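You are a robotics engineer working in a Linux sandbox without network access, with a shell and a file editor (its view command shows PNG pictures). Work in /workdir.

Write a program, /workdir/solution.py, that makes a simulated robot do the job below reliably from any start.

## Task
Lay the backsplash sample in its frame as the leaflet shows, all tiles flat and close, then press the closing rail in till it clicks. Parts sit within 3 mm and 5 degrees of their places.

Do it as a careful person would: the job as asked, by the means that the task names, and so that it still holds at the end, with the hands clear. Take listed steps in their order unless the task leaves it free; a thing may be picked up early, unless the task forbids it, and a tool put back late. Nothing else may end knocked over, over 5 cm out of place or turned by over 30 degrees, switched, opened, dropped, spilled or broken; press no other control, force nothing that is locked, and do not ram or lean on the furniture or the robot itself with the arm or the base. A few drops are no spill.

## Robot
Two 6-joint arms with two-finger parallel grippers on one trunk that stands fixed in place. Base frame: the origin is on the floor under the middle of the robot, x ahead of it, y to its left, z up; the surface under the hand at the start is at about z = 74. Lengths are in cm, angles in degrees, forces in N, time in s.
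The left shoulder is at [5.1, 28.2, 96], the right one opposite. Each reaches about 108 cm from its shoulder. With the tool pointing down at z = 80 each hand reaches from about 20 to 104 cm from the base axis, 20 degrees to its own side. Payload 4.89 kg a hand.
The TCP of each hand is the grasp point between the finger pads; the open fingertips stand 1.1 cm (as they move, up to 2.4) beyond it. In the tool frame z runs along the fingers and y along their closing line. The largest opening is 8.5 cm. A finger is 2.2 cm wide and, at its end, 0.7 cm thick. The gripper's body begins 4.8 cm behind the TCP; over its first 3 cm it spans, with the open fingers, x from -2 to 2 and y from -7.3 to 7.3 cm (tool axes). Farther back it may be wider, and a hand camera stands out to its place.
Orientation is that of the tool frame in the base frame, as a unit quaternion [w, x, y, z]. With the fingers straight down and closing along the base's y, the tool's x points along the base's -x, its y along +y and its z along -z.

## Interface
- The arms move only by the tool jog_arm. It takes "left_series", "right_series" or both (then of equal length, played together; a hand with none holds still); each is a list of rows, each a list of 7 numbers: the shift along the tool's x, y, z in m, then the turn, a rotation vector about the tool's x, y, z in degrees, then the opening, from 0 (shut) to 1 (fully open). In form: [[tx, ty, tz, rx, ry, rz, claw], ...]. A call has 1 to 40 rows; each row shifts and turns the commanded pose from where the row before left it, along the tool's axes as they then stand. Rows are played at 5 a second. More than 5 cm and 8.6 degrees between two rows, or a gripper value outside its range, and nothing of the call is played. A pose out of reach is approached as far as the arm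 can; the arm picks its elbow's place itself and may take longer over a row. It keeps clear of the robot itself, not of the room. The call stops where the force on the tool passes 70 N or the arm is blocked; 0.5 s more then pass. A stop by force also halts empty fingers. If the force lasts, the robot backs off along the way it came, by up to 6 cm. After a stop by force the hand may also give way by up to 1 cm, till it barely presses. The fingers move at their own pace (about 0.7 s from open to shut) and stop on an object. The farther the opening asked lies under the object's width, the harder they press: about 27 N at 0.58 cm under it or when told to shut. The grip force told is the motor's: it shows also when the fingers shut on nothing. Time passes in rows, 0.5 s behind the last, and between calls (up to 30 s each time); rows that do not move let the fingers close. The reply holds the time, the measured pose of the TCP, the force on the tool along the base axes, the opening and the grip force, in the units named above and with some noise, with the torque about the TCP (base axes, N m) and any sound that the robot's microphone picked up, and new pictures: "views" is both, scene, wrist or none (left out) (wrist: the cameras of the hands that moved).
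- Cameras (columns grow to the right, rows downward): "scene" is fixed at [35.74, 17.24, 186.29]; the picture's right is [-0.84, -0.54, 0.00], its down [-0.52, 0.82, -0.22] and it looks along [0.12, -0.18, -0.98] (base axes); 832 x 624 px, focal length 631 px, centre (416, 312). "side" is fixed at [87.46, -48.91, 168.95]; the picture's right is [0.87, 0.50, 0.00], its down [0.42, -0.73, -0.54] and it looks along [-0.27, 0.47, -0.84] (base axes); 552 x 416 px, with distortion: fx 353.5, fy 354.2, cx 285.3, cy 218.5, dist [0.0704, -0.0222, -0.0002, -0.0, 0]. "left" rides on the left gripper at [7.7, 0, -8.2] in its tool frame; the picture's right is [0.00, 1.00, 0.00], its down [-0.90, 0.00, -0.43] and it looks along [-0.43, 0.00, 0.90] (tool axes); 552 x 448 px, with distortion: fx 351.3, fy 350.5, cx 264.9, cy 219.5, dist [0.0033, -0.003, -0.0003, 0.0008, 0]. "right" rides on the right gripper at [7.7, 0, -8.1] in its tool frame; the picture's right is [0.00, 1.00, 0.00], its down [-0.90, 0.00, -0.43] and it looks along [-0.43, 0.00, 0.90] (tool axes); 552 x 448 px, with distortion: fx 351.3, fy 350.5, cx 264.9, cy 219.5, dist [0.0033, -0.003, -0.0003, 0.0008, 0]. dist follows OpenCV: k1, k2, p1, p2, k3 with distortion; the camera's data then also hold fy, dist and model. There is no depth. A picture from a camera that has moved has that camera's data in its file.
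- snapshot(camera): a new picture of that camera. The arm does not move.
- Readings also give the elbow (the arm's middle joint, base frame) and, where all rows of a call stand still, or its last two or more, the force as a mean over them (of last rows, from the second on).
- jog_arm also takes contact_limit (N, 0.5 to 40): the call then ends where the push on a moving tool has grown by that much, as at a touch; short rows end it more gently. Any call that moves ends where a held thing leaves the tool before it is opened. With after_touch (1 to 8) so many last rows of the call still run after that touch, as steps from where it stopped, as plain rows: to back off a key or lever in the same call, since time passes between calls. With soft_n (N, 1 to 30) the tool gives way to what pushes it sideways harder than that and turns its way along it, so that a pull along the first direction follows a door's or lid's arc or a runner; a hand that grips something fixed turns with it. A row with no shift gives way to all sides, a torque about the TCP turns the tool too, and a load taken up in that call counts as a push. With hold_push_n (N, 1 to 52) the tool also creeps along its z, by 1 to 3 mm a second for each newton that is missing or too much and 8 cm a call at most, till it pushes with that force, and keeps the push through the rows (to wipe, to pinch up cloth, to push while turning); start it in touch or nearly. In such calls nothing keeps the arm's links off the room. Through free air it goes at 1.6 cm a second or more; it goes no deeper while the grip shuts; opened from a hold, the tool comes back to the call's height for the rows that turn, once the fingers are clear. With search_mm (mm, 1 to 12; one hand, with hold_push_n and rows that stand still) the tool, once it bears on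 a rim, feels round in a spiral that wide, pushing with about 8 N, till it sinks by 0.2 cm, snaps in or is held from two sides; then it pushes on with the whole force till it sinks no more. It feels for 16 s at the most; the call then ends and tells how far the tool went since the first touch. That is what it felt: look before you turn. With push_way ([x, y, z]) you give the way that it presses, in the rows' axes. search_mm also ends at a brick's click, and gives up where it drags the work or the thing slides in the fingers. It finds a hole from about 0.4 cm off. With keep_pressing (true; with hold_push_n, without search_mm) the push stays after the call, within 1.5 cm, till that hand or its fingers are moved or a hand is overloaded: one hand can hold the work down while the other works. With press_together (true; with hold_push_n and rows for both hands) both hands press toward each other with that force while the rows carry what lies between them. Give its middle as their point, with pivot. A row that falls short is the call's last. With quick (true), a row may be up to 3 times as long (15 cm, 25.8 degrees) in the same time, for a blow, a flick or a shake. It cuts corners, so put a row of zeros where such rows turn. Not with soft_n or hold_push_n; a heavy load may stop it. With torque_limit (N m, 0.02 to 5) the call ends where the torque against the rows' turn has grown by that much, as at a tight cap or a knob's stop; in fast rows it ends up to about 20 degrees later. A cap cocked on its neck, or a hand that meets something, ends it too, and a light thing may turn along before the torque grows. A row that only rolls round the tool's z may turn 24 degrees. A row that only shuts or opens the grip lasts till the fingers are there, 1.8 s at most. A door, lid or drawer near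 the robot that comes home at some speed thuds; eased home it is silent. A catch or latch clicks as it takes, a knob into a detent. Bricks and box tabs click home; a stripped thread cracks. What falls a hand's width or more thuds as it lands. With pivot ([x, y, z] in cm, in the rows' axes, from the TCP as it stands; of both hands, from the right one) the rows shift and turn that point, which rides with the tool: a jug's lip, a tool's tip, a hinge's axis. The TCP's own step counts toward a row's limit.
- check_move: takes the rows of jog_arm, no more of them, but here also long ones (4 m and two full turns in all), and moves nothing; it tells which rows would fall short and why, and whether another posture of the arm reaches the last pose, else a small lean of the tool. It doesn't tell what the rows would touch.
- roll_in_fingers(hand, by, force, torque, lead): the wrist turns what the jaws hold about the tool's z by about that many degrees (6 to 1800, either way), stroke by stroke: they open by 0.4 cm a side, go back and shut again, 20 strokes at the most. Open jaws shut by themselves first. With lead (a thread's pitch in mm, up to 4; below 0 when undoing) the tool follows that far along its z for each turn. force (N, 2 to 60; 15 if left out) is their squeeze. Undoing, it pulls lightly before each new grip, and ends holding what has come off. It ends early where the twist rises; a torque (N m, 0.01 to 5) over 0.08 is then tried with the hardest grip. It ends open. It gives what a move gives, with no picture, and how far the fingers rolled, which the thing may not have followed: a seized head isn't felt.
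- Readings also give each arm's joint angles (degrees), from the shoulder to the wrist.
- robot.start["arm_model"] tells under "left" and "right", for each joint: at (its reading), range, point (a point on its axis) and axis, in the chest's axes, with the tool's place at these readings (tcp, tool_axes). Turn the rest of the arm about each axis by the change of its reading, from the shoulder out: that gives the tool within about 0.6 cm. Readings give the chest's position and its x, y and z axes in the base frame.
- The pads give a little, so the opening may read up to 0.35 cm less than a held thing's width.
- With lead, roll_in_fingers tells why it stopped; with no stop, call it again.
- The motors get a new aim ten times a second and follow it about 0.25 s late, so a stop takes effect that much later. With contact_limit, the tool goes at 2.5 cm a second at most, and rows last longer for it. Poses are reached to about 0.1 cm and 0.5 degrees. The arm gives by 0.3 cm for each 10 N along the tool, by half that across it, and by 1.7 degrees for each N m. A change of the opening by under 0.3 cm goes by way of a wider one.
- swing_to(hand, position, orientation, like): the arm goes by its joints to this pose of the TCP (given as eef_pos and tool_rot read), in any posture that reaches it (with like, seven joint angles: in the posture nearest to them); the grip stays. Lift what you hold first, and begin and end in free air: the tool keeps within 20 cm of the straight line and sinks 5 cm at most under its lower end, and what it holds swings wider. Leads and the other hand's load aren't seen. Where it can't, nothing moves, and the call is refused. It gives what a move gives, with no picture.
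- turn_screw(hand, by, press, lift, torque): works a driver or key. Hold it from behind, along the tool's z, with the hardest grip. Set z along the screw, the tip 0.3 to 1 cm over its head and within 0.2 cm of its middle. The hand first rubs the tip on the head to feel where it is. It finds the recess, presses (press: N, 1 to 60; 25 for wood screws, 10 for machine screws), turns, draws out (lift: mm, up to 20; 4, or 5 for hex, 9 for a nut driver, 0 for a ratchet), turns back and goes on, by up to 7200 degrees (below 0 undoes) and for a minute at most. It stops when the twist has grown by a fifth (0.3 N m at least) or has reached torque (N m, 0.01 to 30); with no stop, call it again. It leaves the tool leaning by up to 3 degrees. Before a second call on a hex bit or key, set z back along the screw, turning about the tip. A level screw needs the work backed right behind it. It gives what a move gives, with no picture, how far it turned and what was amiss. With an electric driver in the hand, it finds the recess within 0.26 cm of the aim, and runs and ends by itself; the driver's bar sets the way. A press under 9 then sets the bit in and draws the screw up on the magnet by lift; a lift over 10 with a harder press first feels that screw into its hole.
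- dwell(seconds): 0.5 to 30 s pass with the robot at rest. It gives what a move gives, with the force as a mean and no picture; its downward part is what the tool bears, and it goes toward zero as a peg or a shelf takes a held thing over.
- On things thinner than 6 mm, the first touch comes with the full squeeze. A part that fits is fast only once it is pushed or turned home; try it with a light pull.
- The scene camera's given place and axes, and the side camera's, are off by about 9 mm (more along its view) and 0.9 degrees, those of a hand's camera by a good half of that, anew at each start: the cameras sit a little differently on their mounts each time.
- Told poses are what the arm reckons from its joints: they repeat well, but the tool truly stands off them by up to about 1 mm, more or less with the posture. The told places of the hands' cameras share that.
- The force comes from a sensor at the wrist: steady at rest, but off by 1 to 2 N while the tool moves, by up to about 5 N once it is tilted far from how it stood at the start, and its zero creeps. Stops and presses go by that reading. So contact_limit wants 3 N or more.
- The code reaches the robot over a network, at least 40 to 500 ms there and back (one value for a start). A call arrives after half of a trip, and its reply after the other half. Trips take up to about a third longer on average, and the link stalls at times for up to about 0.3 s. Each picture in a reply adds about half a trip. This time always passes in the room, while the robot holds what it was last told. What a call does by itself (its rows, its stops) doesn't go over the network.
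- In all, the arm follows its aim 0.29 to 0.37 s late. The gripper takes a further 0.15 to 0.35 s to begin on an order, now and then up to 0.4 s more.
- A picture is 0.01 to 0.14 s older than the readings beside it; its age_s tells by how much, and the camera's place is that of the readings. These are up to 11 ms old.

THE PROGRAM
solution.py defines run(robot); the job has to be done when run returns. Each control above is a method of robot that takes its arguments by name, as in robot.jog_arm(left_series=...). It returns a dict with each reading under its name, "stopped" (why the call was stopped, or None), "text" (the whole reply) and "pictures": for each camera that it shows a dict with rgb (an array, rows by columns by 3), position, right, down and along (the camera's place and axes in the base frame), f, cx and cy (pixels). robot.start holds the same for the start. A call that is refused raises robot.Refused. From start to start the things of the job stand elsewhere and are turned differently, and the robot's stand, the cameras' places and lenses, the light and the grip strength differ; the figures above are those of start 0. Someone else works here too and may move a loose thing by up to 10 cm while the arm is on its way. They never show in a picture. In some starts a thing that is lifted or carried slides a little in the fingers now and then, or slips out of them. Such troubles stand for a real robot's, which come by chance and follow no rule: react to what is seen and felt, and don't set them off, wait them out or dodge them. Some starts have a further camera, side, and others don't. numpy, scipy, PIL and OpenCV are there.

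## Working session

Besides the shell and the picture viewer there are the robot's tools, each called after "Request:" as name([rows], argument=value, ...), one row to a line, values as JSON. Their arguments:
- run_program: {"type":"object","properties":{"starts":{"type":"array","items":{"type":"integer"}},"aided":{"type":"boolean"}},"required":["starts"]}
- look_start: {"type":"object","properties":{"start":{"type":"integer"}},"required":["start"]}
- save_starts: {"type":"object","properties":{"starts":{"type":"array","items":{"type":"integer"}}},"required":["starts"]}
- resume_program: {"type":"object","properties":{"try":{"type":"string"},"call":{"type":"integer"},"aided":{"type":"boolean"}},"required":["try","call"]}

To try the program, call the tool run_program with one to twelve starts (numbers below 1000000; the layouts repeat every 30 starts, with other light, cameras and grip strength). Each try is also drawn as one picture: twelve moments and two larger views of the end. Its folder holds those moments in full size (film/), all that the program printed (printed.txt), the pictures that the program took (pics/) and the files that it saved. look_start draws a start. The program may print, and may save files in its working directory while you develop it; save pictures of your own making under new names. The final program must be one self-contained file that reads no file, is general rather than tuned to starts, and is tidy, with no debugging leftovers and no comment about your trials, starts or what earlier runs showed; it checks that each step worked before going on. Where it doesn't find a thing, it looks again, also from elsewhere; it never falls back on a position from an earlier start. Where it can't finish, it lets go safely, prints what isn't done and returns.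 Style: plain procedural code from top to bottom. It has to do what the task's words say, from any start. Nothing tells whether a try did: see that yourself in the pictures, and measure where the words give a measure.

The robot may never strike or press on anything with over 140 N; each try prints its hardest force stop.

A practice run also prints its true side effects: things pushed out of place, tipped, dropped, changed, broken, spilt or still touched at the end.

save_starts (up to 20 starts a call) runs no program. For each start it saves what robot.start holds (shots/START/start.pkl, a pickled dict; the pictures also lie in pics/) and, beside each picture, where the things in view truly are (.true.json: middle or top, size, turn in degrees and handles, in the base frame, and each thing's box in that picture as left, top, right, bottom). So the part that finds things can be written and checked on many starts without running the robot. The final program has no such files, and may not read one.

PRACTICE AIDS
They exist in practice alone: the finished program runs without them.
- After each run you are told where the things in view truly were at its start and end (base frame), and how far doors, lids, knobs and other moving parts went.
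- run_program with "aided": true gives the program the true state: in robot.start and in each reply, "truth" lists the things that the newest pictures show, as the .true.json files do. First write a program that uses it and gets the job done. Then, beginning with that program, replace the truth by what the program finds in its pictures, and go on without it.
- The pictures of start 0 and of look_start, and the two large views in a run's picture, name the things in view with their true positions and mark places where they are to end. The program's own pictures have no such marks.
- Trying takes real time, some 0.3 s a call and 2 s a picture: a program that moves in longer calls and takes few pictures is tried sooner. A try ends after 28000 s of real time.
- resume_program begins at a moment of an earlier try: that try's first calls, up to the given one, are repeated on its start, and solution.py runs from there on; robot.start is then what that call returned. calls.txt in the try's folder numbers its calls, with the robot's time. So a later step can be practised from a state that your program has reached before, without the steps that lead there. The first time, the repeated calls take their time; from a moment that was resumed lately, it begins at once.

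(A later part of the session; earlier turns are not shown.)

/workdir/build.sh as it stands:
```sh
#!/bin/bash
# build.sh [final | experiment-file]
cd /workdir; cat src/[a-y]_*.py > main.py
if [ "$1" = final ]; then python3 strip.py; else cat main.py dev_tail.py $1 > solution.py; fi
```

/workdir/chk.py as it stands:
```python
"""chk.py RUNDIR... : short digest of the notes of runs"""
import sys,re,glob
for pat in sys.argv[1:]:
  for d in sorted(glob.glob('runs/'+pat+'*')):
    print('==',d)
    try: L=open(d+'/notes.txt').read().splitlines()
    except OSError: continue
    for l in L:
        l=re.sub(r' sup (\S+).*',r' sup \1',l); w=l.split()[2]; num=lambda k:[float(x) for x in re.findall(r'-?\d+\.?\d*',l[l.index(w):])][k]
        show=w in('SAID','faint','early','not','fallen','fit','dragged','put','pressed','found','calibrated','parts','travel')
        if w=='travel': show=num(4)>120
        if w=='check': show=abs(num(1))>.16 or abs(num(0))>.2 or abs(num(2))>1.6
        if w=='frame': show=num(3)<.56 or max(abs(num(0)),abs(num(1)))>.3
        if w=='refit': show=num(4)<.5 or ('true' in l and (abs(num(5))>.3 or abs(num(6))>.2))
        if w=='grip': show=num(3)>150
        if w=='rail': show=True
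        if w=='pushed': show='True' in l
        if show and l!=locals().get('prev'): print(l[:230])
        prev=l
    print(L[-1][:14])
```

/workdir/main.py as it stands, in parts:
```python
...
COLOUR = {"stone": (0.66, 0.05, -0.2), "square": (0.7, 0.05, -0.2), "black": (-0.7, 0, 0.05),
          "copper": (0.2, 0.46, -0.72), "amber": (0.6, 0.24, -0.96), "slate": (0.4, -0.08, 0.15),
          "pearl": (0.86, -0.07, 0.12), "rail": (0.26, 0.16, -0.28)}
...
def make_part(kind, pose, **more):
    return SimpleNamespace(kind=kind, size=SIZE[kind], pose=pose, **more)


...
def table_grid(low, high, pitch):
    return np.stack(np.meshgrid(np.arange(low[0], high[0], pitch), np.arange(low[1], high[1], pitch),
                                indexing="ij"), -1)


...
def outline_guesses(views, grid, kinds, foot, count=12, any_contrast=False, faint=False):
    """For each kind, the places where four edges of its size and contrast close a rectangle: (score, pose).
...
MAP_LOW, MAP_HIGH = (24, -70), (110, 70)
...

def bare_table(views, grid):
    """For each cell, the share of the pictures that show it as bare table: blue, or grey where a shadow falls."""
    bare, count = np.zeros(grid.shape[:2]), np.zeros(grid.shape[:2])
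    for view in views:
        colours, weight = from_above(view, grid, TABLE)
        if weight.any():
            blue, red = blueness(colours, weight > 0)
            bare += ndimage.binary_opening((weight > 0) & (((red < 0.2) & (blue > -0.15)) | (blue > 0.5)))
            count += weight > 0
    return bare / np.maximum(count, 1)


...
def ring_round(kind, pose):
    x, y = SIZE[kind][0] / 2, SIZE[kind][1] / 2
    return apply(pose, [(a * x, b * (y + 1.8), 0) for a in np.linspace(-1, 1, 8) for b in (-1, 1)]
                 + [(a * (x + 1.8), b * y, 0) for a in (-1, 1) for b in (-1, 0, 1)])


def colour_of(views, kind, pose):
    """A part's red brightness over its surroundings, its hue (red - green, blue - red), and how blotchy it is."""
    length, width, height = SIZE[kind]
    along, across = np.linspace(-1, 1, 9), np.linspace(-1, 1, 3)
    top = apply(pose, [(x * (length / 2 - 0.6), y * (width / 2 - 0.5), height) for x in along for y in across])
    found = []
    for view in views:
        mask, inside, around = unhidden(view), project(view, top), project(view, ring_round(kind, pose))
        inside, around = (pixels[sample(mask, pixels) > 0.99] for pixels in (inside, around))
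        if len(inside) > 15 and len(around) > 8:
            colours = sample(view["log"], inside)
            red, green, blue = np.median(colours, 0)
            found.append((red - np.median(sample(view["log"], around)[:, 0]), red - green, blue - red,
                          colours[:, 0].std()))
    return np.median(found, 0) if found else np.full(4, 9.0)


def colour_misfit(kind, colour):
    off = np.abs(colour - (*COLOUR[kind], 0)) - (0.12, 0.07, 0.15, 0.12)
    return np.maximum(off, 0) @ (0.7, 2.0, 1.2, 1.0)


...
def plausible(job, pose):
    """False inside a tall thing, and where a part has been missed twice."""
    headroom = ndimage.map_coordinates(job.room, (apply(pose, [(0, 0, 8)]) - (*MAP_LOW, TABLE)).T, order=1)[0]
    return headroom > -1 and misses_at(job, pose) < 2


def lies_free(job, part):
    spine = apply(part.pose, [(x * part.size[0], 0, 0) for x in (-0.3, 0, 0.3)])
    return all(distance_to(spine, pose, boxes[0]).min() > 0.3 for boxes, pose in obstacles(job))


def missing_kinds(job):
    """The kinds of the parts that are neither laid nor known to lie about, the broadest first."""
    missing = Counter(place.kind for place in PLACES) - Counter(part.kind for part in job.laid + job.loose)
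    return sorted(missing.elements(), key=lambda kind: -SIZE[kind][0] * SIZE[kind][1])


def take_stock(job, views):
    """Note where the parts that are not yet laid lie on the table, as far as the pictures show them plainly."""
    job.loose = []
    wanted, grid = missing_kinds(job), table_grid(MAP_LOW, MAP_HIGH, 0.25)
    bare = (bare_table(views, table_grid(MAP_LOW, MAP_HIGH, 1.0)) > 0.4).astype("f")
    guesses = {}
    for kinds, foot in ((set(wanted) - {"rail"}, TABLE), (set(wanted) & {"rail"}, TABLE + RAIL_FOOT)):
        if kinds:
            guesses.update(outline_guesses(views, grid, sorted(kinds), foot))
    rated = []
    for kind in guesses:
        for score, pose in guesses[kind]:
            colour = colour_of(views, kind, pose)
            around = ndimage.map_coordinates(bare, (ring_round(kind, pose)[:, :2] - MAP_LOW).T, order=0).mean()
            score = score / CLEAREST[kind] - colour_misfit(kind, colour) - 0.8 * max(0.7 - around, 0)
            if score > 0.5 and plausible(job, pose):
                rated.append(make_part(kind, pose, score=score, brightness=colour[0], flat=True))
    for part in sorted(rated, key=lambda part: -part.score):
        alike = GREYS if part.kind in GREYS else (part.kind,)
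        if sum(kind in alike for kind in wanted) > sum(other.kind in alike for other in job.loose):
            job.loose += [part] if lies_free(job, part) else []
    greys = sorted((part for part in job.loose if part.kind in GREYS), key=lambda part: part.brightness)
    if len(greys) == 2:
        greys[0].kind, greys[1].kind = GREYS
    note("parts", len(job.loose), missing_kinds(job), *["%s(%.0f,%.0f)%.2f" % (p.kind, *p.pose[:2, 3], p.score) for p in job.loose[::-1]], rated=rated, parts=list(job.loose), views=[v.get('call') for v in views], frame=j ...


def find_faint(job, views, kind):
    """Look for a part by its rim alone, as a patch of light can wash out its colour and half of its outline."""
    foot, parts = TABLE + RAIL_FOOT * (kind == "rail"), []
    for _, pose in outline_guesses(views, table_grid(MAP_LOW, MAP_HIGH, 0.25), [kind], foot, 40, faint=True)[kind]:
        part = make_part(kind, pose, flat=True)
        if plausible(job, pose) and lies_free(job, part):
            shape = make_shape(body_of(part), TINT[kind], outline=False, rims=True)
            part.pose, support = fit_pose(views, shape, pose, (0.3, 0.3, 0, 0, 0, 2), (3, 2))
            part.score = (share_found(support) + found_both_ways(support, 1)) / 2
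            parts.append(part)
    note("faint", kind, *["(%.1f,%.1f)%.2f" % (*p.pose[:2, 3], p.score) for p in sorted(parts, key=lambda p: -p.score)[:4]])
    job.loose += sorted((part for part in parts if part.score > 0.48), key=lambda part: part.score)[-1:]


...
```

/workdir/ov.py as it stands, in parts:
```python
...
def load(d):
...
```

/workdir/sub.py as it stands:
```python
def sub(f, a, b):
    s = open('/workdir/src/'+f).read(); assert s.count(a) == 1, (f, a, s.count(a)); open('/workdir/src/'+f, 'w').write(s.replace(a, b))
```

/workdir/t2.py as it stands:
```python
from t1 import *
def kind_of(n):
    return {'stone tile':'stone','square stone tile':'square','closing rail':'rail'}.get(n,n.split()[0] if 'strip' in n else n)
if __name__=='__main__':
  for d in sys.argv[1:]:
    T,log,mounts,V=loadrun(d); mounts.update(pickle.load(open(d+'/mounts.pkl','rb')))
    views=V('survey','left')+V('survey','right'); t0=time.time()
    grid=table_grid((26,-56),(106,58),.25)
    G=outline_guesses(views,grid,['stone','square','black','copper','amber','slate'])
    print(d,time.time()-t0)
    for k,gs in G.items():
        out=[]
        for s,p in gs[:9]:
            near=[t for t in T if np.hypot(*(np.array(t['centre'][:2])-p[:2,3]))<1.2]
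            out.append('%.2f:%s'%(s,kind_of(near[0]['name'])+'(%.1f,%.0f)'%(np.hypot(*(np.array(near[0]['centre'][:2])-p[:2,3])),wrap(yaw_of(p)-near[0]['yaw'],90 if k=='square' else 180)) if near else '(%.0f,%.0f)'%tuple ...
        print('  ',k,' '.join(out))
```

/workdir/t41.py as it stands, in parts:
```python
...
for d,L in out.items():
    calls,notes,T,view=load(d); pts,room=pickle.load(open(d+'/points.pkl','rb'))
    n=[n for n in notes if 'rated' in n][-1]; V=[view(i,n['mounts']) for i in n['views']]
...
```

```bash
cd /workdir && python3 t41.py 0.7 | cut -c1-330; cat sub.py
```

```text
runs/023_start210 
  T sto 0.89/1.00/0.98 sto 0.83/1.00/0.96 sto 0.89/1.00/0.94 sto 0.91/1.00/0.93 sto 0.54/1.00/0.37 squ 0.85/0.95/0.95 squ 0.92/1.00/0.90 bla 0.70/1.00/0.71 bla 0.63/1.00/0.60 cop 0.81/1.00/0.87 amb 0.56/1.00/0.83 sla 0.69/1.00/0.87 sla 0.91/1.00/0.81 
  F bla(53,-61) 0.51/0.73/0.68 sla(83,21) 0.50/0.68/0.33 sla(89,-56) 0.49/0.64/0.31
runs/023_start213 
  T sto 0.92/1.00/0.97 sto 0.84/1.00/0.95 sto 0.81/0.95/0.88 sto 0.81/0.95/0.80 sto 0.89/0.82/0.76 squ 0.87/1.00/0.92 squ 0.91/1.00/0.92 bla 0.53/1.00/0.73 cop 0.71/0.95/0.81 amb 0.57/1.00/0.84 sla 0.68/1.00/0.83 sla 0.75/1.00/0.82 
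  F bla(103,-55) 0.55/0.73/0.31 sla(83,13) 0.53/0.59/0.36
runs/023_start231 
  T sto 0.89/1.00/0.97 sto 0.64/1.00/0.97 sto 0.92/1.00/0.96 sto 0.81/1.00/0.96 sto 0.90/1.00/0.79 squ 1.00/1.00/0.94 squ 0.92/1.00/0.94 bla 0.52/1.00/0.82 bla 0.77/1.00/0.79 cop 0.91/1.00/0.81 amb 0.74/1.00/0.86 sla 1.00/1.00/0.88 sla 0.89/1.00/0.80 
  F sto(64,-61) 0.48/0.59/0.32 squ(75,-52) 0.49/0.59/0.32 squ(96,-24) 0.50/0.68/0.30 bla(63,-66) 0.89/0.73/0.60 cop(66,-63) 0.55/0.73/0.28 amb(60,-60) 0.56/0.59/0.31 amb(63,-63) 0.59/0.64/0.31 sla(85,-33) 0.71/0.59/0.36 sla(85,-29) 0.75/0.59/0.35 sla(60,-60) 0.60/0.59/0.34 sla(63,-62) 0.70/0.59/0.33
runs/023_start232 
  T sto 0.77/1.00/0.97 sto 0.91/1.00/0.97 sto 0.86/1.00/0.96 sto 0.81/1.00/0.89 sto 0.80/1.00/0.43 squ 0.93/1.00/0.96 squ 0.91/1.00/0.93 cop 0.76/1.00/0.84 amb 0.69/1.00/0.86 sla 0.83/1.00/0.85 sla 0.98/1.00/0.72 
  F bla(53,-66) 0.50/0.64/0.48 bla(56,-49) 0.51/0.59/0.37 bla(51,25) 0.50/0.73/0.36 bla(66,23) 0.51/1.00/0.33
runs/023_start24 
  T sto 0.68/1.00/0.96 sto 0.88/0.91/0.96 sto 0.90/1.00/0.94 sto 0.93/1.00/0.89 sto 0.54/0.91/0.31 squ 0.93/1.00/0.93 squ 0.84/1.00/0.90 bla 0.63/1.00/0.79 bla 0.59/1.00/0.62 cop 0.81/1.00/0.81 amb 0.78/1.00/0.85 sla 0.97/1.00/0.85 sla 1.00/1.00/0.73 
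  F bla(56,-50) 0.51/0.64/0.37
runs/023_start44 
  T sto 0.70/1.00/0.97 sto 0.91/1.00/0.96 sto 0.95/1.00/0.95 sto 0.89/1.00/0.89 sto 0.74/1.00/0.44 squ 0.84/1.00/0.96 squ 0.96/1.00/0.91 bla 0.72/1.00/0.74 bla 0.42/1.00/0.68 cop 0.70/1.00/0.84 amb 0.53/0.91/0.81 sla 0.93/1.00/0.91 sla 0.96/1.00/0.79 
  F bla(56,-49) 0.53/0.64/0.41 bla(61,-49) 0.50/0.64/0.31 sla(27,35) 0.51/0.77/0.32
def sub(f, a, b):
    s = open('/workdir/src/'+f).read(); assert s.count(a) == 1, (f, a, s.count(a)); open('/workdir/src/'+f, 'w').write(s.replace(a, b))
```

```bash
cd /workdir && python3 - <<'E'
from sub import sub
sub('d_finding.py','''def bare_table(views, grid):
    """For each cell, the share of the pictures that show it as bare table: blue, or grey where a shadow falls."""
''','''def bare_table(views, grid, glare=np.inf):
    """For each cell, the share of the pictures that show it as bare table: blue, grey where a shadow falls, or
    brighter than glare."""
''')
sub('d_finding.py','''            bare += ndimage.binary_opening((weight > 0) & (((red < 0.2) & (blue > -0.15)) | (blue > 0.5)))
''','''            like_table = (blue > 0.5) | ((red < 0.2) & (blue > -0.15)) | (red > glare)
            bare += ndimage.binary_opening((weight > 0) & like_table)
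''')
sub('d_finding.py','''def colour_of(views, kind, pose):''','''def bare_round(bare, kind, pose):
    """The share of a part's surroundings that is bare table."""
    return np.mean(ndimage.map_coordinates(bare, (ring_round(kind, pose)[:, :2] - MAP_LOW).T, order=0) > 0.4)


def colour_of(views, kind, pose):''')
sub('d_finding.py','''    off = np.abs(colour - (*COLOUR[kind], 0)) - (0.12, 0.07, 0.15, 0.12)
    return np.maximum(off, 0) @ (0.7, 2.0, 1.2, 1.0)
''','''    """How far a colour is from the kind's own, with or without a sheen that washes out its hue."""
    expected = np.array([(1, 1, 1, 0), (1, 0.7, 0.7, 0)]) * (*COLOUR[kind], 0)
    off = np.abs(colour - expected) - (0.12, 0.07, 0.15, 0.12)
    return min(np.maximum(off, 0) @ (0.7, 2.0, 1.2, 1.0))
''')
sub('d_finding.py','''    bare = (bare_table(views, table_grid(MAP_LOW, MAP_HIGH, 1.0)) > 0.4).astype("f")
    guesses = {}
''','''    bare, guesses = bare_table(views, table_grid(MAP_LOW, MAP_HIGH, 1.0)), {}
''')
sub('d_finding.py','''            colour = colour_of(views, kind, pose)
            around = ndimage.map_coordinates(bare, (ring_round(kind, pose)[:, :2] - MAP_LOW).T, order=0).mean()
''','''            colour, around = colour_of(views, kind, pose), bare_round(bare, kind, pose)
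''')
sub('d_finding.py','''    for _, pose in outline_guesses(views, table_grid(MAP_LOW, MAP_HIGH, 0.25), [kind], foot, 40, faint=True)[kind]:
        part = make_part(kind, pose, flat=True)
        if plausible(job, pose) and lies_free(job, part):
''','''    bare = bare_table(views, table_grid(MAP_LOW, MAP_HIGH, 1.0), glare=0.7)
    for _, pose in outline_guesses(views, table_grid(MAP_LOW, MAP_HIGH, 0.25), [kind], foot, 40, faint=True)[kind]:
        part = make_part(kind, pose, flat=True)
        if plausible(job, pose) and lies_free(job, part) and bare_round(bare, kind, pose) > (0.8, 0.4)[kind == "rail"]:
''')
E
./build.sh; cat > t42.py <<'E'
"""strict take_stock on the first logged survey of each run"""
from ov import *
from t2 import kind_of
import main,time
R=[]
main.note=lambda *a,**k:R.append(k)
for d in sorted(sum([glob.glob('runs/'+a+'*') for a in sys.argv[1:]],[])):
    try:
        calls,notes,T,view=load(d); pts,room=pickle.load(open(d+'/points.pkl','rb'))
        n=[n for n in notes if 'rated' in n][0]; V=[view(i,n['mounts']) for i in n['views']]
        job=SimpleNamespace(room=room,frame=n['frame'],laid=[],loose=[],missed=[])
    except Exception as e: print(d,'skip',repr(e)[:60]); continue
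    take_stock(job,V)
    err=lambda p:min(np.linalg.norm((p.pose[:3,3]-t['centre'])[:2]) for t in T if kind_of(t['name'])==p.kind)
    anyerr=lambda p:min(np.linalg.norm((p.pose[:3,3]-t['centre'])[:2]) for t in T if kind_of(t['name']).replace('pearl','slate')==p.kind.replace('pearl','slate'))
    print(d,missing_kinds(job),'worst %.2f'%max(map(err,job.loose)),'low',*['%s %.2f'%(p.kind,p.score) for p in job.loose[-2:]],'| false',*['%s(%.0f,%.0f)%.2f'%(p.kind,*p.pose[:2,3],p.score) for p in R[-1]['rated'] if anyerr(p)>2],flush=True)
E
timeout 570 python3 t42.py 023 020 014
```

```text
runs/014_start12 skip FileNotFoundError(2, 'No such file or directory')
runs/014_start13 skip FileNotFoundError(2, 'No such file or directory')
runs/014_start17 skip FileNotFoundError(2, 'No such file or directory')
runs/014_start19 skip FileNotFoundError(2, 'No such file or directory')
runs/014_start2 skip FileNotFoundError(2, 'No such file or directory')
runs/014_start26 skip FileNotFoundError(2, 'No such file or directory')
runs/014_start27 skip FileNotFoundError(2, 'No such file or directory')
runs/014_start37 skip FileNotFoundError(2, 'No such file or directory')
runs/014_start41 skip FileNotFoundError(2, 'No such file or directory')
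runs/014_start5 skip FileNotFoundError(2, 'No such file or directory')
runs/014_start54 skip FileNotFoundError(2, 'No such file or directory')
runs/014_start8 skip FileNotFoundError(2, 'No such file or directory')
runs/020_start1 [] worst 0.43 low rail 0.72 black 0.70 | false
runs/020_start20 [] worst 0.18 low stone 0.93 rail 0.75 | false square(46,36)0.51 rail(74,0)0.51
runs/020_start24 ['stone'] worst 0.25 low amber 0.84 rail 0.76 | false
runs/020_start28 [] worst 0.35 low black 0.88 black 0.79 | false
runs/020_start4 [] worst 0.22 low stone 0.87 rail 0.77 | false rail(88,4)0.51
runs/020_start6 [] worst 0.54 low black 0.82 rail 0.75 | false rail(74,5)0.63
runs/023_start210 ['stone'] worst 0.25 low black 0.87 rail 0.74 | false
runs/023_start213 ['stone', 'stone'] worst 0.50 low stone 0.64 black 0.62 | false
runs/023_start231 [] worst 0.25 low stone 0.89 rail 0.81 | false black(63,-66)0.60 pearl(97,-32)0.53 square(56,39)0.55
runs/023_start232 ['stone'] worst 0.41 low rail 0.71 black 0.67 | false black(53,-66)0.52 rail(76,-5)0.59
runs/023_start24 ['stone'] worst 0.25 low amber 0.82 rail 0.78 | false
runs/023_start44 ['stone'] worst 0.35 low black 0.77 rail 0.71 | false
```

Request:
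run_program(starts=[24,44,210,213,231,232], aided=true)

```text
start 24: the program ran to its end; ended at 1571 s after 599 calls; force stops 0; side effects: none; picture: runs/024_start24/film.png
truly, at the start (base frame, cm): sample frame middle [43.8, 0.4, 75.3], turned -22.0 degrees; stone tile middle [39.7, 26.7, 74.6], turned -64.0 degrees; stone tile middle [51.9, 29.4, 74.6], turned 70.0 degrees; black strip middle [49.0, -26.6, 74.6], turned -9.0 degrees; amber strip middle [73.5, -5.9, 74.6], turned -25.0 degrees; slate strip middle [64.2, -36.3, 74.6], turned 49.0 degrees; black strip middle [42.5, -20.0, 74.6], turned 172.0 degrees; copper strip middle [41.9, -32.7, 74.6], turned -13.0 degrees; pearl strip middle [63.4, -16.2, 74.6], turned -65.0 degrees; square stone tile middle [62.9, 31.8, 74.6], turned 58.0 degrees; stone tile middle [64.2, 3.8, 74.6], turned 94.0 degrees; square stone tile middle [55.8, -37.8, 74.6], turned 164.0 degrees; stone tile middle [65.8, 41.8, 74.6], turned 156.0 degrees; stone tile middle [67.7, 15.1, 74.6], turned 176.0 degrees; closing rail middle [78.7, -28.6, 75.9], turned -93.0 degrees; rail holder middle [78.7, -28.6, 74.8], turned -93.0 degrees
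truly, at the end (base frame, cm): sample frame middle [43.8, 0.3, 75.3], turned -21.0 degrees; stone tile middle [42.8, -1.9, 76.0], turned -21.0 degrees; stone tile middle [45.7, -8.3, 76.0], turned -21.0 degrees; black strip middle [48.0, 1.4, 76.0], turned 159.0 degrees; amber strip middle [51.4, 1.9, 76.0], turned 159.0 degrees; slate strip middle [38.7, 5.1, 76.0], turned -21.0 degrees; black strip middle [42.0, 5.6, 76.0], turned 159.0 degrees; copper strip middle [40.8, 2.5, 76.0], turned -21.0 degrees; pearl strip middle [50.2, -1.2, 76.0], turned 159.0 degrees; square stone tile middle [49.8, -4.6, 76.0], turned 159.0 degrees; stone tile middle [41.8, 9.2, 76.0], turned 159.0 degrees; square stone tile middle [35.9, 0.8, 76.0], turned 159.0 degrees; stone tile middle [36.4, -4.8, 76.0], turned -21.0 degrees; stone tile middle [51.2, 5.5, 76.0], turned 159.0 degrees; closing rail middle [39.6, -10.4, 75.8], turned 159.0 degrees; drilled stile middle [58.6, -52.5, 85.4], turned -90.0 degrees
Looking for the stone part.
Looking for the square part.
Looking for the stone part.
Looking for the stone part.
Looking for the stone part.
All tiles are laid and the rail has clicked in.

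start 44: the program ran to its end; ended at 836 s after 392 calls; force stops 0; side effects: none; picture: runs/024_start44/film.png
truly, at the start (base frame, cm): sample frame middle [66.8, -2.1, 75.3], turned -88.0 degrees; stone tile middle [46.3, -4.9, 74.6], turned -5.0 degrees; stone tile middle [39.5, 9.2, 74.6], turned 35.0 degrees; black strip middle [42.4, -17.8, 74.6], turned -107.0 degrees; amber strip middle [65.6, -39.0, 74.6], turned 179.0 degrees; slate strip middle [56.7, -22.1, 74.6], turned -138.0 degrees; black strip middle [67.6, -29.6, 74.6], turned 136.0 degrees; copper strip middle [35.3, -35.1, 74.6], turned -140.0 degrees; pearl strip middle [54.7, -30.2, 74.6], turned 29.0 degrees; square stone tile middle [80.5, 21.2, 74.6], turned 87.0 degrees; stone tile middle [67.5, 22.1, 74.6], turned -88.0 degrees; square stone tile middle [57.2, -39.7, 74.6], turned 80.0 degrees; stone tile middle [78.4, 35.4, 74.6], turned -23.0 degrees; stone tile middle [47.5, 23.8, 74.6], turned -58.0 degrees; closing rail middle [77.4, -32.5, 75.9], turned -90.0 degrees; rail holder middle [77.4, -32.5, 74.8], turned -90.0 degrees
truly, at the end (base frame, cm): sample frame middle [66.8, -2.1, 75.3], turned -88.0 degrees; stone tile middle [74.5, -6.8, 76.0], turned 92.0 degrees; stone tile middle [64.5, -2.1, 76.0], turned -88.0 degrees; black strip middle [69.5, -5.6, 76.0], turned -88.0 degrees; amber strip middle [71.3, -8.5, 76.0], turned -88.0 degrees; slate strip middle [69.2, 4.5, 76.0], turned 92.0 degrees; black strip middle [71.0, 1.6, 76.0], turned 92.0 degrees; copper strip middle [67.7, 1.5, 76.0], turned 92.0 degrees; pearl strip middle [68.0, -8.6, 76.0], turned 92.0 degrees; square stone tile middle [64.2, 5.4, 76.0], turned 2.0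 degrees; stone tile middle [74.2, 3.2, 76.0], turned -88.0 degrees; square stone tile middle [64.6, -9.6, 76.0], turned -178.0 degrees; stone tile middle [59.6, -7.3, 76.0], turned 92.0 degrees; stone tile middle [59.3, 2.7, 76.0], turned -88.0 degrees; closing rail middle [55.3, -2.4, 75.8], turned -88.0 degrees; drilled stile middle [58.6, -52.5, 85.4], turned -90.0 degrees
All tiles are laid and the rail has clicked in.

start 210: the program ran to its end; ended at 987 s after 420 calls; force stops 0; side effects: none; picture: runs/024_start210/film.png
truly, at the start (base frame, cm): sample frame middle [67.3, -0.2, 75.3], turned 89.0 degrees; stone tile middle [42.3, 12.2, 74.6], turned -173.0 degrees; stone tile middle [43.2, 23.9, 74.6], turned -59.0 degrees; black strip middle [43.7, -24.9, 74.6], turned 141.0 degrees; amber strip middle [43.6, -14.9, 74.6], turned 131.0 degrees; slate strip middle [43.5, -35.6, 74.6], turned 129.0 degrees; black strip middle [65.9, -21.4, 74.6], turned -74.0 degrees; copper strip middle [52.7, -22.0, 74.6], turned 96.0 degrees; pearl strip middle [81.0, -35.5, 74.6], turned 86.0 degrees; square stone tile middle [46.8, 40.2, 74.6], turned -178.0 degrees; stone tile middle [43.9, -2.0, 74.6], turned -67.0 degrees; square stone tile middle [60.0, -39.0, 74.6], turned 168.0 degrees; stone tile middle [74.4, 18.7, 74.6], turned -25.0 degrees; stone tile middle [83.5, 33.4, 74.6], turned -11.0 degrees; closing rail middle [74.1, -26.4, 75.9], turned -99.0 degrees; drilled stile middle [58.6, -47.5, 85.4], turned -90.0 degrees
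truly, at the end (base frame, cm): sample frame middle [67.3, -0.2, 75.3], turned 89.0 degrees; stone tile middle [59.8, 4.8, 76.0], turned 89.0 degrees; stone tile middle [74.8, 4.6, 76.0], turned -91.0 degrees; black strip middle [64.7, 3.4, 76.0], turned 89.0 degrees; amber strip middle [63.1, 6.4, 76.0], turned 89.0 degrees; slate strip middle [64.6, -6.7, 76.0], turned -91.0 degrees; black strip middle [63.0, -3.7, 76.0], turned 89.0 degrees; copper strip middle [66.3, -3.7, 76.0], turned 89.0 degrees; pearl strip middle [66.4, 6.3, 76.0], turned -91.0 degrees; square stone tile middle [69.7, 7.1, 76.0], turned 89.0 degrees; stone tile middle [59.6, -5.1, 76.0], turned -91.0 degrees; square stone tile middle [69.5, -7.8, 76.0], turned -1.0 degrees; stone tile middle [69.7, -0.3, 76.0], turned 89.0 degrees; stone tile middle [74.6, -5.4, 76.0], turned 89.0 degrees; closing rail middle [78.8, -0.4, 75.8], turned 89.0 degrees; drilled stile middle [58.6, -47.5, 85.4], turned -90.0 degrees
Looking for the copper part.
Looking for the square part.
All tiles are laid and the rail has clicked in.

start 213: the program ran to its end; ended at 1616 s after 572 calls; force stops 0; side effects: none; picture: runs/024_start213/film.png
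truly, at the start (base frame, cm): sample frame middle [67.8, -4.0, 75.3], turned -89.0 degrees; stone tile middle [47.9, 24.6, 74.6], turned 50.0 degrees; stone tile middle [37.9, 10.7, 74.6], turned 99.0 degrees; black strip middle [33.2, -18.6, 74.6], turned 10.0 degrees; amber strip middle [55.6, -34.2, 74.6], turned -82.0 degrees; slate strip middle [43.5, -34.7, 74.6], turned -71.0 degrees; black strip middle [61.7, -26.1, 74.6], turned 82.0 degrees; copper strip middle [71.9, -31.8, 74.6], turned 94.0 degrees; pearl strip middle [49.4, -27.8, 74.6], turned 79.0 degrees; square stone tile middle [83.2, 27.1, 74.6], turned -97.0 degrees; stone tile middle [61.6, 16.0, 74.6], turned -24.0 degrees; square stone tile middle [46.5, -17.8, 74.6], turned 66.0 degrees; stone tile middle [66.9, 28.1, 74.6], turned -81.0 degrees; stone tile middle [57.5, 41.0, 74.6], turned -84.0 degrees; closing rail middle [78.3, -34.8, 75.9], turned -94.0 degrees; drilled stile middle [58.6, -52.5, 85.4], turned -90.0 degrees
truly, at the end (base frame, cm): sample frame middle [67.8, -4.0, 75.3], turned -89.0 degrees; stone tile middle [47.9, 24.6, 74.6], turned 50.0 degrees; stone tile middle [37.9, 10.7, 74.6], turned 99.0 degrees; black strip middle [72.0, -0.4, 76.0], turned -90.0 degrees; amber strip middle [58.0, -34.0, 74.6], turned -90.0 degrees; slate strip middle [43.5, -34.7, 74.6], turned -71.0 degrees; black strip middle [61.1, -35.3, 74.6], turned 81.0 degrees; copper strip middle [71.9, -31.8, 74.6], turned 94.0 degrees; pearl strip middle [49.4, -27.8, 74.6], turned 79.0 degrees; square stone tile middle [83.2, 27.1, 74.6], turned -97.0 degrees; stone tile middle [75.3, 1.1, 76.0], turned -89.0 degrees; square stone tile middle [46.5, -17.8, 74.6], turned 66.0 degrees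; stone tile middle [75.4, -8.9, 76.0], turned 91.0 degrees; stone tile middle [57.5, 41.0, 74.6], turned -84.0 degrees; closing rail middle [78.3, -34.8, 75.9], turned -94.0 degrees; drilled stile middle [58.6, -52.5, 85.4], turned -90.0 degrees
Looking for the black part.
Looking for the black part.
Looking for the black part.
Looking for the black part.
Looking for the black part.
Looking for the black part.
Looking for the amber part.
Looking for the amber part.
Stopped: no amber part was found. Not done: amber, slate, black, copper, pearl, square, stone, square, stone, stone, rail

start 231: the program ran to its end; ended at 141 s after 73 calls; force stops 0; side effects: none; picture: runs/024_start231/film.png
truly, at the start (base frame, cm): sample frame middle [76.0, -2.0, 75.3], turned -90.0 degrees; stone tile middle [95.9, 25.8, 74.6], turned -40.0 degrees; stone tile middle [56.8, 41.5, 74.6], turned 83.0 degrees; black strip middle [57.1, -21.0, 74.6], turned -170.0 degrees; amber strip middle [69.8, -24.9, 74.6], turned -25.0 degrees; slate strip middle [44.0, -43.1, 74.6], turned -79.0 degrees; black strip middle [52.0, 1.6, 74.6], turned -153.0 degrees; copper strip middle [55.6, -31.3, 74.6], turned 93.0 degrees; pearl strip middle [77.4, -38.6, 74.6], turned -45.0 degrees; square stone tile middle [84.9, 18.8, 74.6], turned 19.0 degrees; stone tile middle [56.5, 17.0, 74.6], turned -74.0 degrees; square stone tile middle [97.2, -31.5, 74.6], turned -33.0 degrees; stone tile middle [86.7, 43.3, 74.6], turned 41.0 degrees; stone tile middle [70.9, 21.0, 74.6], turned -65.0 degrees; closing rail middle [87.2, -31.6, 75.9], turned -93.0 degrees; drilled stile middle [68.6, -52.5, 85.4], turned -90.0 degrees
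truly, at the end (base frame, cm): sample frame middle [76.0, -2.0, 75.3], turned -90.0 degrees; stone tile middle [95.9, 25.8, 74.6], turned -40.0 degrees; stone tile middle [56.8, 41.5, 74.6], turned 83.0 degrees; black strip middle [57.1, -21.0, 74.6], turned -170.0 degrees; amber strip middle [69.8, -24.9, 74.6], turned -25.0 degrees; slate strip middle [44.0, -43.1, 74.6], turned -79.0 degrees; black strip middle [52.0, 1.6, 74.6], turned -153.0 degrees; copper strip middle [55.6, -31.3, 74.6], turned 93.0 degrees; pearl strip middle [77.4, -38.6, 74.6], turned -45.0 degrees; square stone tile middle [84.9, 18.8, 74.6], turned 19.0 degrees; stone tile middle [56.5, 17.0, 74.6], turned -74.0 degrees; square stone tile middle [97.2, -31.5, 74.6], turned -33.0 degrees; stone tile middle [86.7, 43.3, 74.6], turned 41.0 degrees; stone tile middle [70.9, 21.0, 74.6], turned -65.0 degrees; closing rail middle [87.2, -31.6, 75.9], turned -93.0 degrees; drilled stile middle [68.6, -52.5, 85.4], turned -90.0 degrees
Stopped: the frame was not found. Not done: stone, stone, black, amber, slate, black, copper, pearl, square, stone, square, stone, stone, rail

start 232: the program ran to its end; ended at 884 s after 413 calls; force stops 0; side effects: none; picture: runs/024_start232/film.png
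truly, at the start (base frame, cm): sample frame middle [64.6, -4.8, 75.3], turned -90.0 degrees; stone tile middle [62.9, 21.7, 74.6], turned -87.0 degrees; stone tile middle [47.6, 25.9, 74.6], turned 57.0 degrees; black strip middle [63.7, -25.8, 74.6], turned 85.0 degrees; amber strip middle [44.8, -13.0, 74.6], turned -119.0 degrees; slate strip middle [66.3, -43.8, 74.6], turned -51.0 degrees; black strip middle [87.9, -35.4, 74.6], turned 138.0 degrees; copper strip middle [51.0, -21.6, 74.6], turned 2.0 degrees; pearl strip middle [52.3, -29.5, 74.6], turned 23.0 degrees; square stone tile middle [73.8, 23.2, 74.6], turned -138.0 degrees; stone tile middle [82.0, 33.0, 74.6], turned -26.0 degrees; square stone tile middle [70.3, -22.7, 74.6], turned -116.0 degrees; stone tile middle [65.3, 40.6, 74.6], turned -69.0 degrees; stone tile middle [44.7, 6.2, 74.6], turned -114.0 degrees; closing rail middle [77.6, -31.7, 75.9], turned -90.0 degrees; drilled stile middle [58.6, -52.5, 85.4], turned -90.0 degrees
truly, at the end (base frame, cm): sample frame middle [64.6, -4.8, 75.3], turned -90.0 degrees; stone tile middle [72.2, 0.3, 76.0], turned -90.0 degrees; stone tile middle [62.2, -4.7, 76.0], turned 90.0 degrees; black strip middle [68.9, -1.2, 76.0], turned -90.0 degrees; amber strip middle [68.9, -11.3, 76.0], turned -90.0 degrees; slate strip middle [67.2, 1.8, 76.0], turned -90.0 degrees; black strip middle [67.2, -8.3, 76.0], turned -90.0 degrees; copper strip middle [65.5, -1.3, 76.0], turned -90.0 degrees; pearl strip middle [65.6, -11.3, 76.0], turned 90.0 degrees; square stone tile middle [62.2, 2.8, 76.0], turned 90.0 degrees; stone tile middle [57.2, -9.7, 76.0], turned 90.0 degrees; square stone tile middle [62.3, -12.2, 76.0], turned -90.0 degrees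; stone tile middle [57.2, 0.3, 76.0], turned -90.0 degrees; stone tile middle [72.2, -9.7, 76.0], turned -90.0 degrees; closing rail middle [53.1, -4.8, 75.8], turned -90.0 degrees; drilled stile middle [58.6, -52.5, 85.4], turned -90.0 degrees
All tiles are laid and the rail has clicked in.
```

```bash
cd /workdir; python3 chk.py 024_start213 024_start231 | cut -c1-200
```

```text
== runs/024_start213
#32 t44 found [67. -5.] -176.0
#40 t65 calibrated right [-0.33 -1.34 -0.63] [-1.02  0.82 -0.39  0.42  3.64 -0.83] 0.45
#62 t104 found [67.5 -5. ] -88.0
#70 t130 calibrated right [-0.86  0.37 -1.31] [ 0.62 -0.08 -0.08 -0.11  0.28  0.54] 0.84
#79 t152 calibrated left [-0.09 -0.03 -0.02] [-0.28 -0.22  0.04 -0.11  0.12 -0.  ] 0.9
#79 t152 parts 12 ['stone', 'stone'] black(34,-19)0.61 stone(62,16)0.64 rail(78,-35)0.72 square(84,27)0.94 square(46,-18)0.99 copper(72,-32)1.01 stone(58,41)1.01 amber(56,-34)1.02 stone(67,28)1.03 pea
#92 t204 parts 12 ['stone', 'stone'] black(34,-19)0.58 stone(62,16)0.61 rail(78,-35)0.69 square(84,27)0.90 slate(44,-35)0.99 copper(72,-32)1.00 square(46,-18)1.00 stone(58,41)1.00 amber(56,-34)1.02 st
#114 t265 parts 12 ['stone', 'stone'] stone(62,16)0.64 rail(78,-35)0.69 black(33,-19)0.72 square(83,27)0.91 square(46,-18)0.97 stone(58,41)1.00 copper(72,-32)1.01 amber(56,-34)1.01 stone(67,28)1.03 sl
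#114 t265 faint stone (48.0,24.6)0.91 (37.9,10.7)0.81 (51.7,-35.9)0.18 (53.8,-27.2)0.15
#114 t265 faint stone (37.9,10.7)0.81 (51.7,-35.9)0.18 (53.8,-27.2)0.15
#173 t423 fallen black [ 61.73 -26.17  74.  ]
#173 t423 fit fallen [ 60.8 -35.1  74. ]1.2 0.67 [ 60.8 -35.1  74. ]1.2 0.67 [ 60.8 -35.1  74. ]1.2 0.67
#187 t459 fallen black [ 60.68 -35.3   74.  ]
#187 t459 fit fallen [ 60.7 -35.3  74. ]1.2 0.77 [ 60.7 -35.3  74. ]1.2 0.77 [ 60.7 -35.3  74. ]1.2 0.77
#189 t466 refit black [-0.   -0.2   0.    0.22] 0.9 true[0.09 0.22 0.  ] y0.1 tilt0 sup 0.44
#201 t494 fallen black [ 60.91 -35.32  74.  ]
#201 t494 fit fallen [ 60.9 -35.3  74. ]1.2 0.81 [ 60.9 -35.3  74. ]1.2 0.81 [ 60.9 -35.3  74. ]1.2 0.80
#215 t524 parts 9 ['stone', 'stone', 'black'] black(34,-19)0.56 rail(78,-35)0.69 square(84,27)0.88 slate(44,-35)0.99 square(46,-18)1.00 copper(72,-32)1.01 stone(58,41)1.01 amber(56,-34)1.02 pearl(50,-
#237 t581 parts 9 ['stone', 'stone', 'black'] rail(78,-35)0.69 black(33,-19)0.70 square(83,27)0.92 square(46,-18)0.96 stone(58,41)1.00 amber(56,-34)1.02 copper(72,-32)1.02 slate(44,-35)1.06 pearl(50,-
#237 t581 faint stone (48.0,24.6)0.88 (37.9,10.6)0.84 (51.7,-35.7)0.19
#237 t581 faint stone (37.9,10.6)0.84 (51.7,-35.7)0.19
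#237 t581 faint black (41.4,9.8)0.43 (49.9,21.7)0.23 (50.3,-32.2)0.18 (66.6,-29.9)0.15
#244 t627 fallen black [67.78 -4.1  74.  ]
#244 t627 fit fallen [79.1 -4.  76.7]1.2 0.71 [79.1 -4.  76.7]1.2 0.71 [79.3 -4.  76.7]1.63 0.61
#246 t639 refit black [ 0.13  0.07  0.   -0.02] 0.67 true[ 31.03 -18.64  -2.7 ] y-8.6 tilt0 sup 0.61
#258 t663 fallen black [79.22 -4.09 76.7 ]
#258 t663 fit fallen [79.5 -3.5 76.7]1.2 0.63 [79.5 -3.5 76.7]1.63 0.62 [79.6 -5.1 76.7]1.2 0.61
#272 t693 parts 9 ['stone', 'stone', 'black'] black(34,-19)0.57 rail(78,-35)0.69 square(84,27)0.89 square(46,-18)0.99 stone(58,41)1.00 amber(56,-34)1.01 copper(72,-32)1.03 pearl(50,-28)1.08 slate(44,-
#294 t752 parts 9 ['stone', 'stone', 'black'] black(33,-19)0.67 rail(78,-35)0.68 square(83,27)0.93 square(46,-18)0.95 amber(56,-34)1.01 stone(58,41)1.01 copper(72,-32)1.02 slate(44,-35)1.03 pearl(50,-
#294 t752 faint stone (37.9,10.6)0.88 (48.0,24.6)0.84 (51.7,-35.7)0.17
#294 t752 faint stone (48.0,24.6)0.84 (51.7,-35.7)0.17
#294 t752 faint black (49.9,21.8)0.23 (50.2,-32.2)0.18 (41.3,9.6)0.16 (66.8,-29.9)0.13
#301 t798 fallen black [67.79 -4.13 74.  ]
#301 t798 fit fallen [79.1 -3.9 76.7]1.2 0.70 [79.2 -4.8 76.7]1.2 0.69 [83.8  3.1 74. ]1.63 0.63
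#303 t812 refit black [ 0.14  0.04  0.   -0.11] 0.67 true[ 31.05 -18.58  -2.7 ] y-8.5 tilt0 sup 0.65
#315 t835 fallen black [79.18 -4.07 76.7 ]
#315 t835 fit fallen [79.5 -3.5 76.7]1.63 0.72 [81.3  0.3 75.8]1.63 0.66 [79.6 -4.  76.7]1.2 0.65
#329 t865 parts 9 ['stone', 'stone', 'black'] black(34,-19)0.61 rail(78,-35)0.71 square(84,27)0.89 slate(44,-35)0.97 copper(72,-32)0.99 square(46,-18)0.99 stone(58,41)1.01 amber(56,-34)1.02 pearl(50,-
#351 t931 parts 9 ['stone', 'stone', 'black'] rail(78,-35)0.69 black(34,-19)0.72 square(84,27)0.92 square(46,-18)0.97 copper(72,-32)1.00 stone(58,41)1.00 amber(56,-34)1.02 slate(44,-35)1.02 pearl(50,-
#351 t931 faint stone (48.0,24.6)0.91 (37.9,10.6)0.85 (51.6,-54.9)0.24 (51.7,-35.9)0.18
#351 t931 faint stone (37.9,10.6)0.85 (51.6,-54.9)0.24 (51.7,-35.9)0.18
#351 t931 faint black (41.3,9.5)0.26 (50.0,21.8)0.24 (50.4,-32.3)0.15 (66.6,-30.0)0.13
#358 t977 fallen black [67.78 -4.1  74.  ]
#358 t977 fit fallen [81.9 -0.7 74. ]1.2 0.71 [79.2 -3.9 76.7]1.2 0.63 [79.2 -3.9 76.7]1.2 0.63
#363 t998 dragged black [3.   0.02 0.  ] [-0.3, 0.3, 0.9] None
#371 t1024 fallen black [84.87 -0.69 74.  ]
#371 t1024 fit fallen [81.   0.2 75.8]1.63 0.65 [79.3 -3.  76.7]1.63 0.63 [79.5 -3.1 76.7]1.2 0.62
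#384 t1053 parts 9 ['stone', 'stone', 'black'] black(33,-19)0.62 rail(78,-35)0.68 square(84,27)0.94 square(46,-18)0.98 stone(58,41)1.00 amber(56,-34)1.01 copper(72,-32)1.01 slate(44,-35)1.01 pearl(49,
#406 t1115 parts 9 ['stone', 'stone', 'black'] rail(78,-35)0.68 black(33,-19)0.70 square(83,27)0.93 square(46,-18)0.95 stone(58,41)0.99 copper(72,-32)1.01 amber(56,-34)1.02 slate(44,-35)1.05 pearl(50,
#406 t1115 faint stone (37.9,10.7)0.75 (51.7,-35.8)0.19
#406 t1115 faint stone (51.7,-35.8)0.19
#406 t1115 faint black (41.4,9.9)0.44 (50.0,21.9)0.31 (98.5,-34.9)0.17 (50.3,-32.3)0.16
#413 t1160 fallen black [67.79 -4.1  74.  ]
#413 t1160 fit fallen [79.2 -4.  76.7]1.2 0.66 [79.2 -4.  76.7]1.2 0.65 [79.3 -4.  76.7]1.63 0.60
#443 t1229 frame [0.03 0.07 0.1 ] 0.41 sup 0.54
#443 t1229 frame [0.15 0.07 0.23] 0.47 sup 0.58
#447 t1243 put down amber [ 58. -34.  74.] 0.0 (6.98, 1.63, 1.2) False
#464 t1274 fallen amber [ 58.04 -34.03  74.  ]
#464 t1274 fit fallen [ 58.  -34.1  74. ]1.63 0.92 [ 58.  -34.1  74. ]1.63 0.92 [ 58.  -34.1  74. ]1.63 0.92
#476 t1303 fallen amber [ 58.03 -34.02  74.  ]
#476 t1303 fit fallen [ 58.  -34.1  74. ]1.63 0.87 [ 58.  -34.1  74. ]1.63 0.87 [ 58.  -34.1  74. ]1.63 0.87
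#490 t1333 parts 7 ['stone', 'stone', 'black', 'amber'] rail(78,-35)0.70 square(84,27)0.93 square(46,-18)0.99 stone(58,41)0.99 copper(72,-32)1.01 slate(44,-35)1.09 pearl(50,-28)1.10
#512 t1399 parts 7 ['stone', 'stone', 'black', 'amber'] rail(78,-35)0.68 square(84,27)0.92 square(46,-18)0.98 stone(58,41)0.99 copper(72,-32)1.00 pearl(50,-28)1.08 slate(44,-35)1.10
#512 t1399 faint stone (48.0,24.5)0.89 (37.9,10.6)0.84
#512 t1399 faint stone (37.9,10.6)0.84
#512 t1399 faint black (41.4,9.6)0.26 (98.2,-35.1)0.21 (50.0,21.7)0.20 (56.3,-30.9)0.12
#512 t1399 faint amber
#519 t1445 fallen amber [67.82 -4.11 74.  ]
#519 t1445 fit fallen [76.7  6.8 76.7]1.63 0.44 [79.1  3.4 76.7]1.2 0.42 [79.3  4.4 76.7]1.63 0.35
#526 t1466 fallen amber [ 58.03 -34.02  74.  ]
#526 t1466 fit fallen [ 58.  -34.1  74. ]1.63 0.96 [ 58.  -34.1  74. ]1.63 0.96 [ 58.  -34.1  74. ]1.63 0.96
#540 t1495 parts 7 ['stone', 'stone', 'black', 'amber'] rail(78,-35)0.69 square(84,27)0.91 square(46,-18)0.98 slate(44,-35)0.99 copper(72,-32)1.01 stone(58,41)1.01 pearl(50,-28)1.04
#562 t1561 parts 7 ['stone', 'stone', 'black', 'amber'] rail(78,-35)0.67 square(84,27)0.91 square(46,-18)0.94 copper(72,-32)1.00 stone(58,41)1.01 slate(44,-35)1.01 pearl(50,-28)1.06
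#562 t1561 faint stone (48.0,24.5)0.89 (37.9,10.6)0.72
#562 t1561 faint stone (37.9,10.6)0.72
#562 t1561 faint black (98.2,-35.3)0.24 (49.9,21.8)0.23 (56.3,-30.9)0.13
#562 t1561 faint amber
#569 t1607 fallen amber [67.82 -4.11 74.  ]
#569 t1607 fit fallen [76.7  6.8 76.7]1.63 0.54 [76.7  6.6 76.7]1.2 0.51 [79.1  3.4 76.7]1.2 0.38
#569 t1607 fit
== runs/024_start231
#32 t45 found [79.  -2.5] 88.0
#40 t68 calibrated right [ 0.44  2.02 -2.33] [ 0.9   0.93 -1.63  1.2  -2.22  3.12] 0.39
#62 t106 found [79.  -2.5] 88.0
#70 t133 calibrated right [ 0.39  2.25 -0.79] [ 0.92  0.62 -1.62  0.68 -2.24  1.46] 0.4
#70 t133 calib
```

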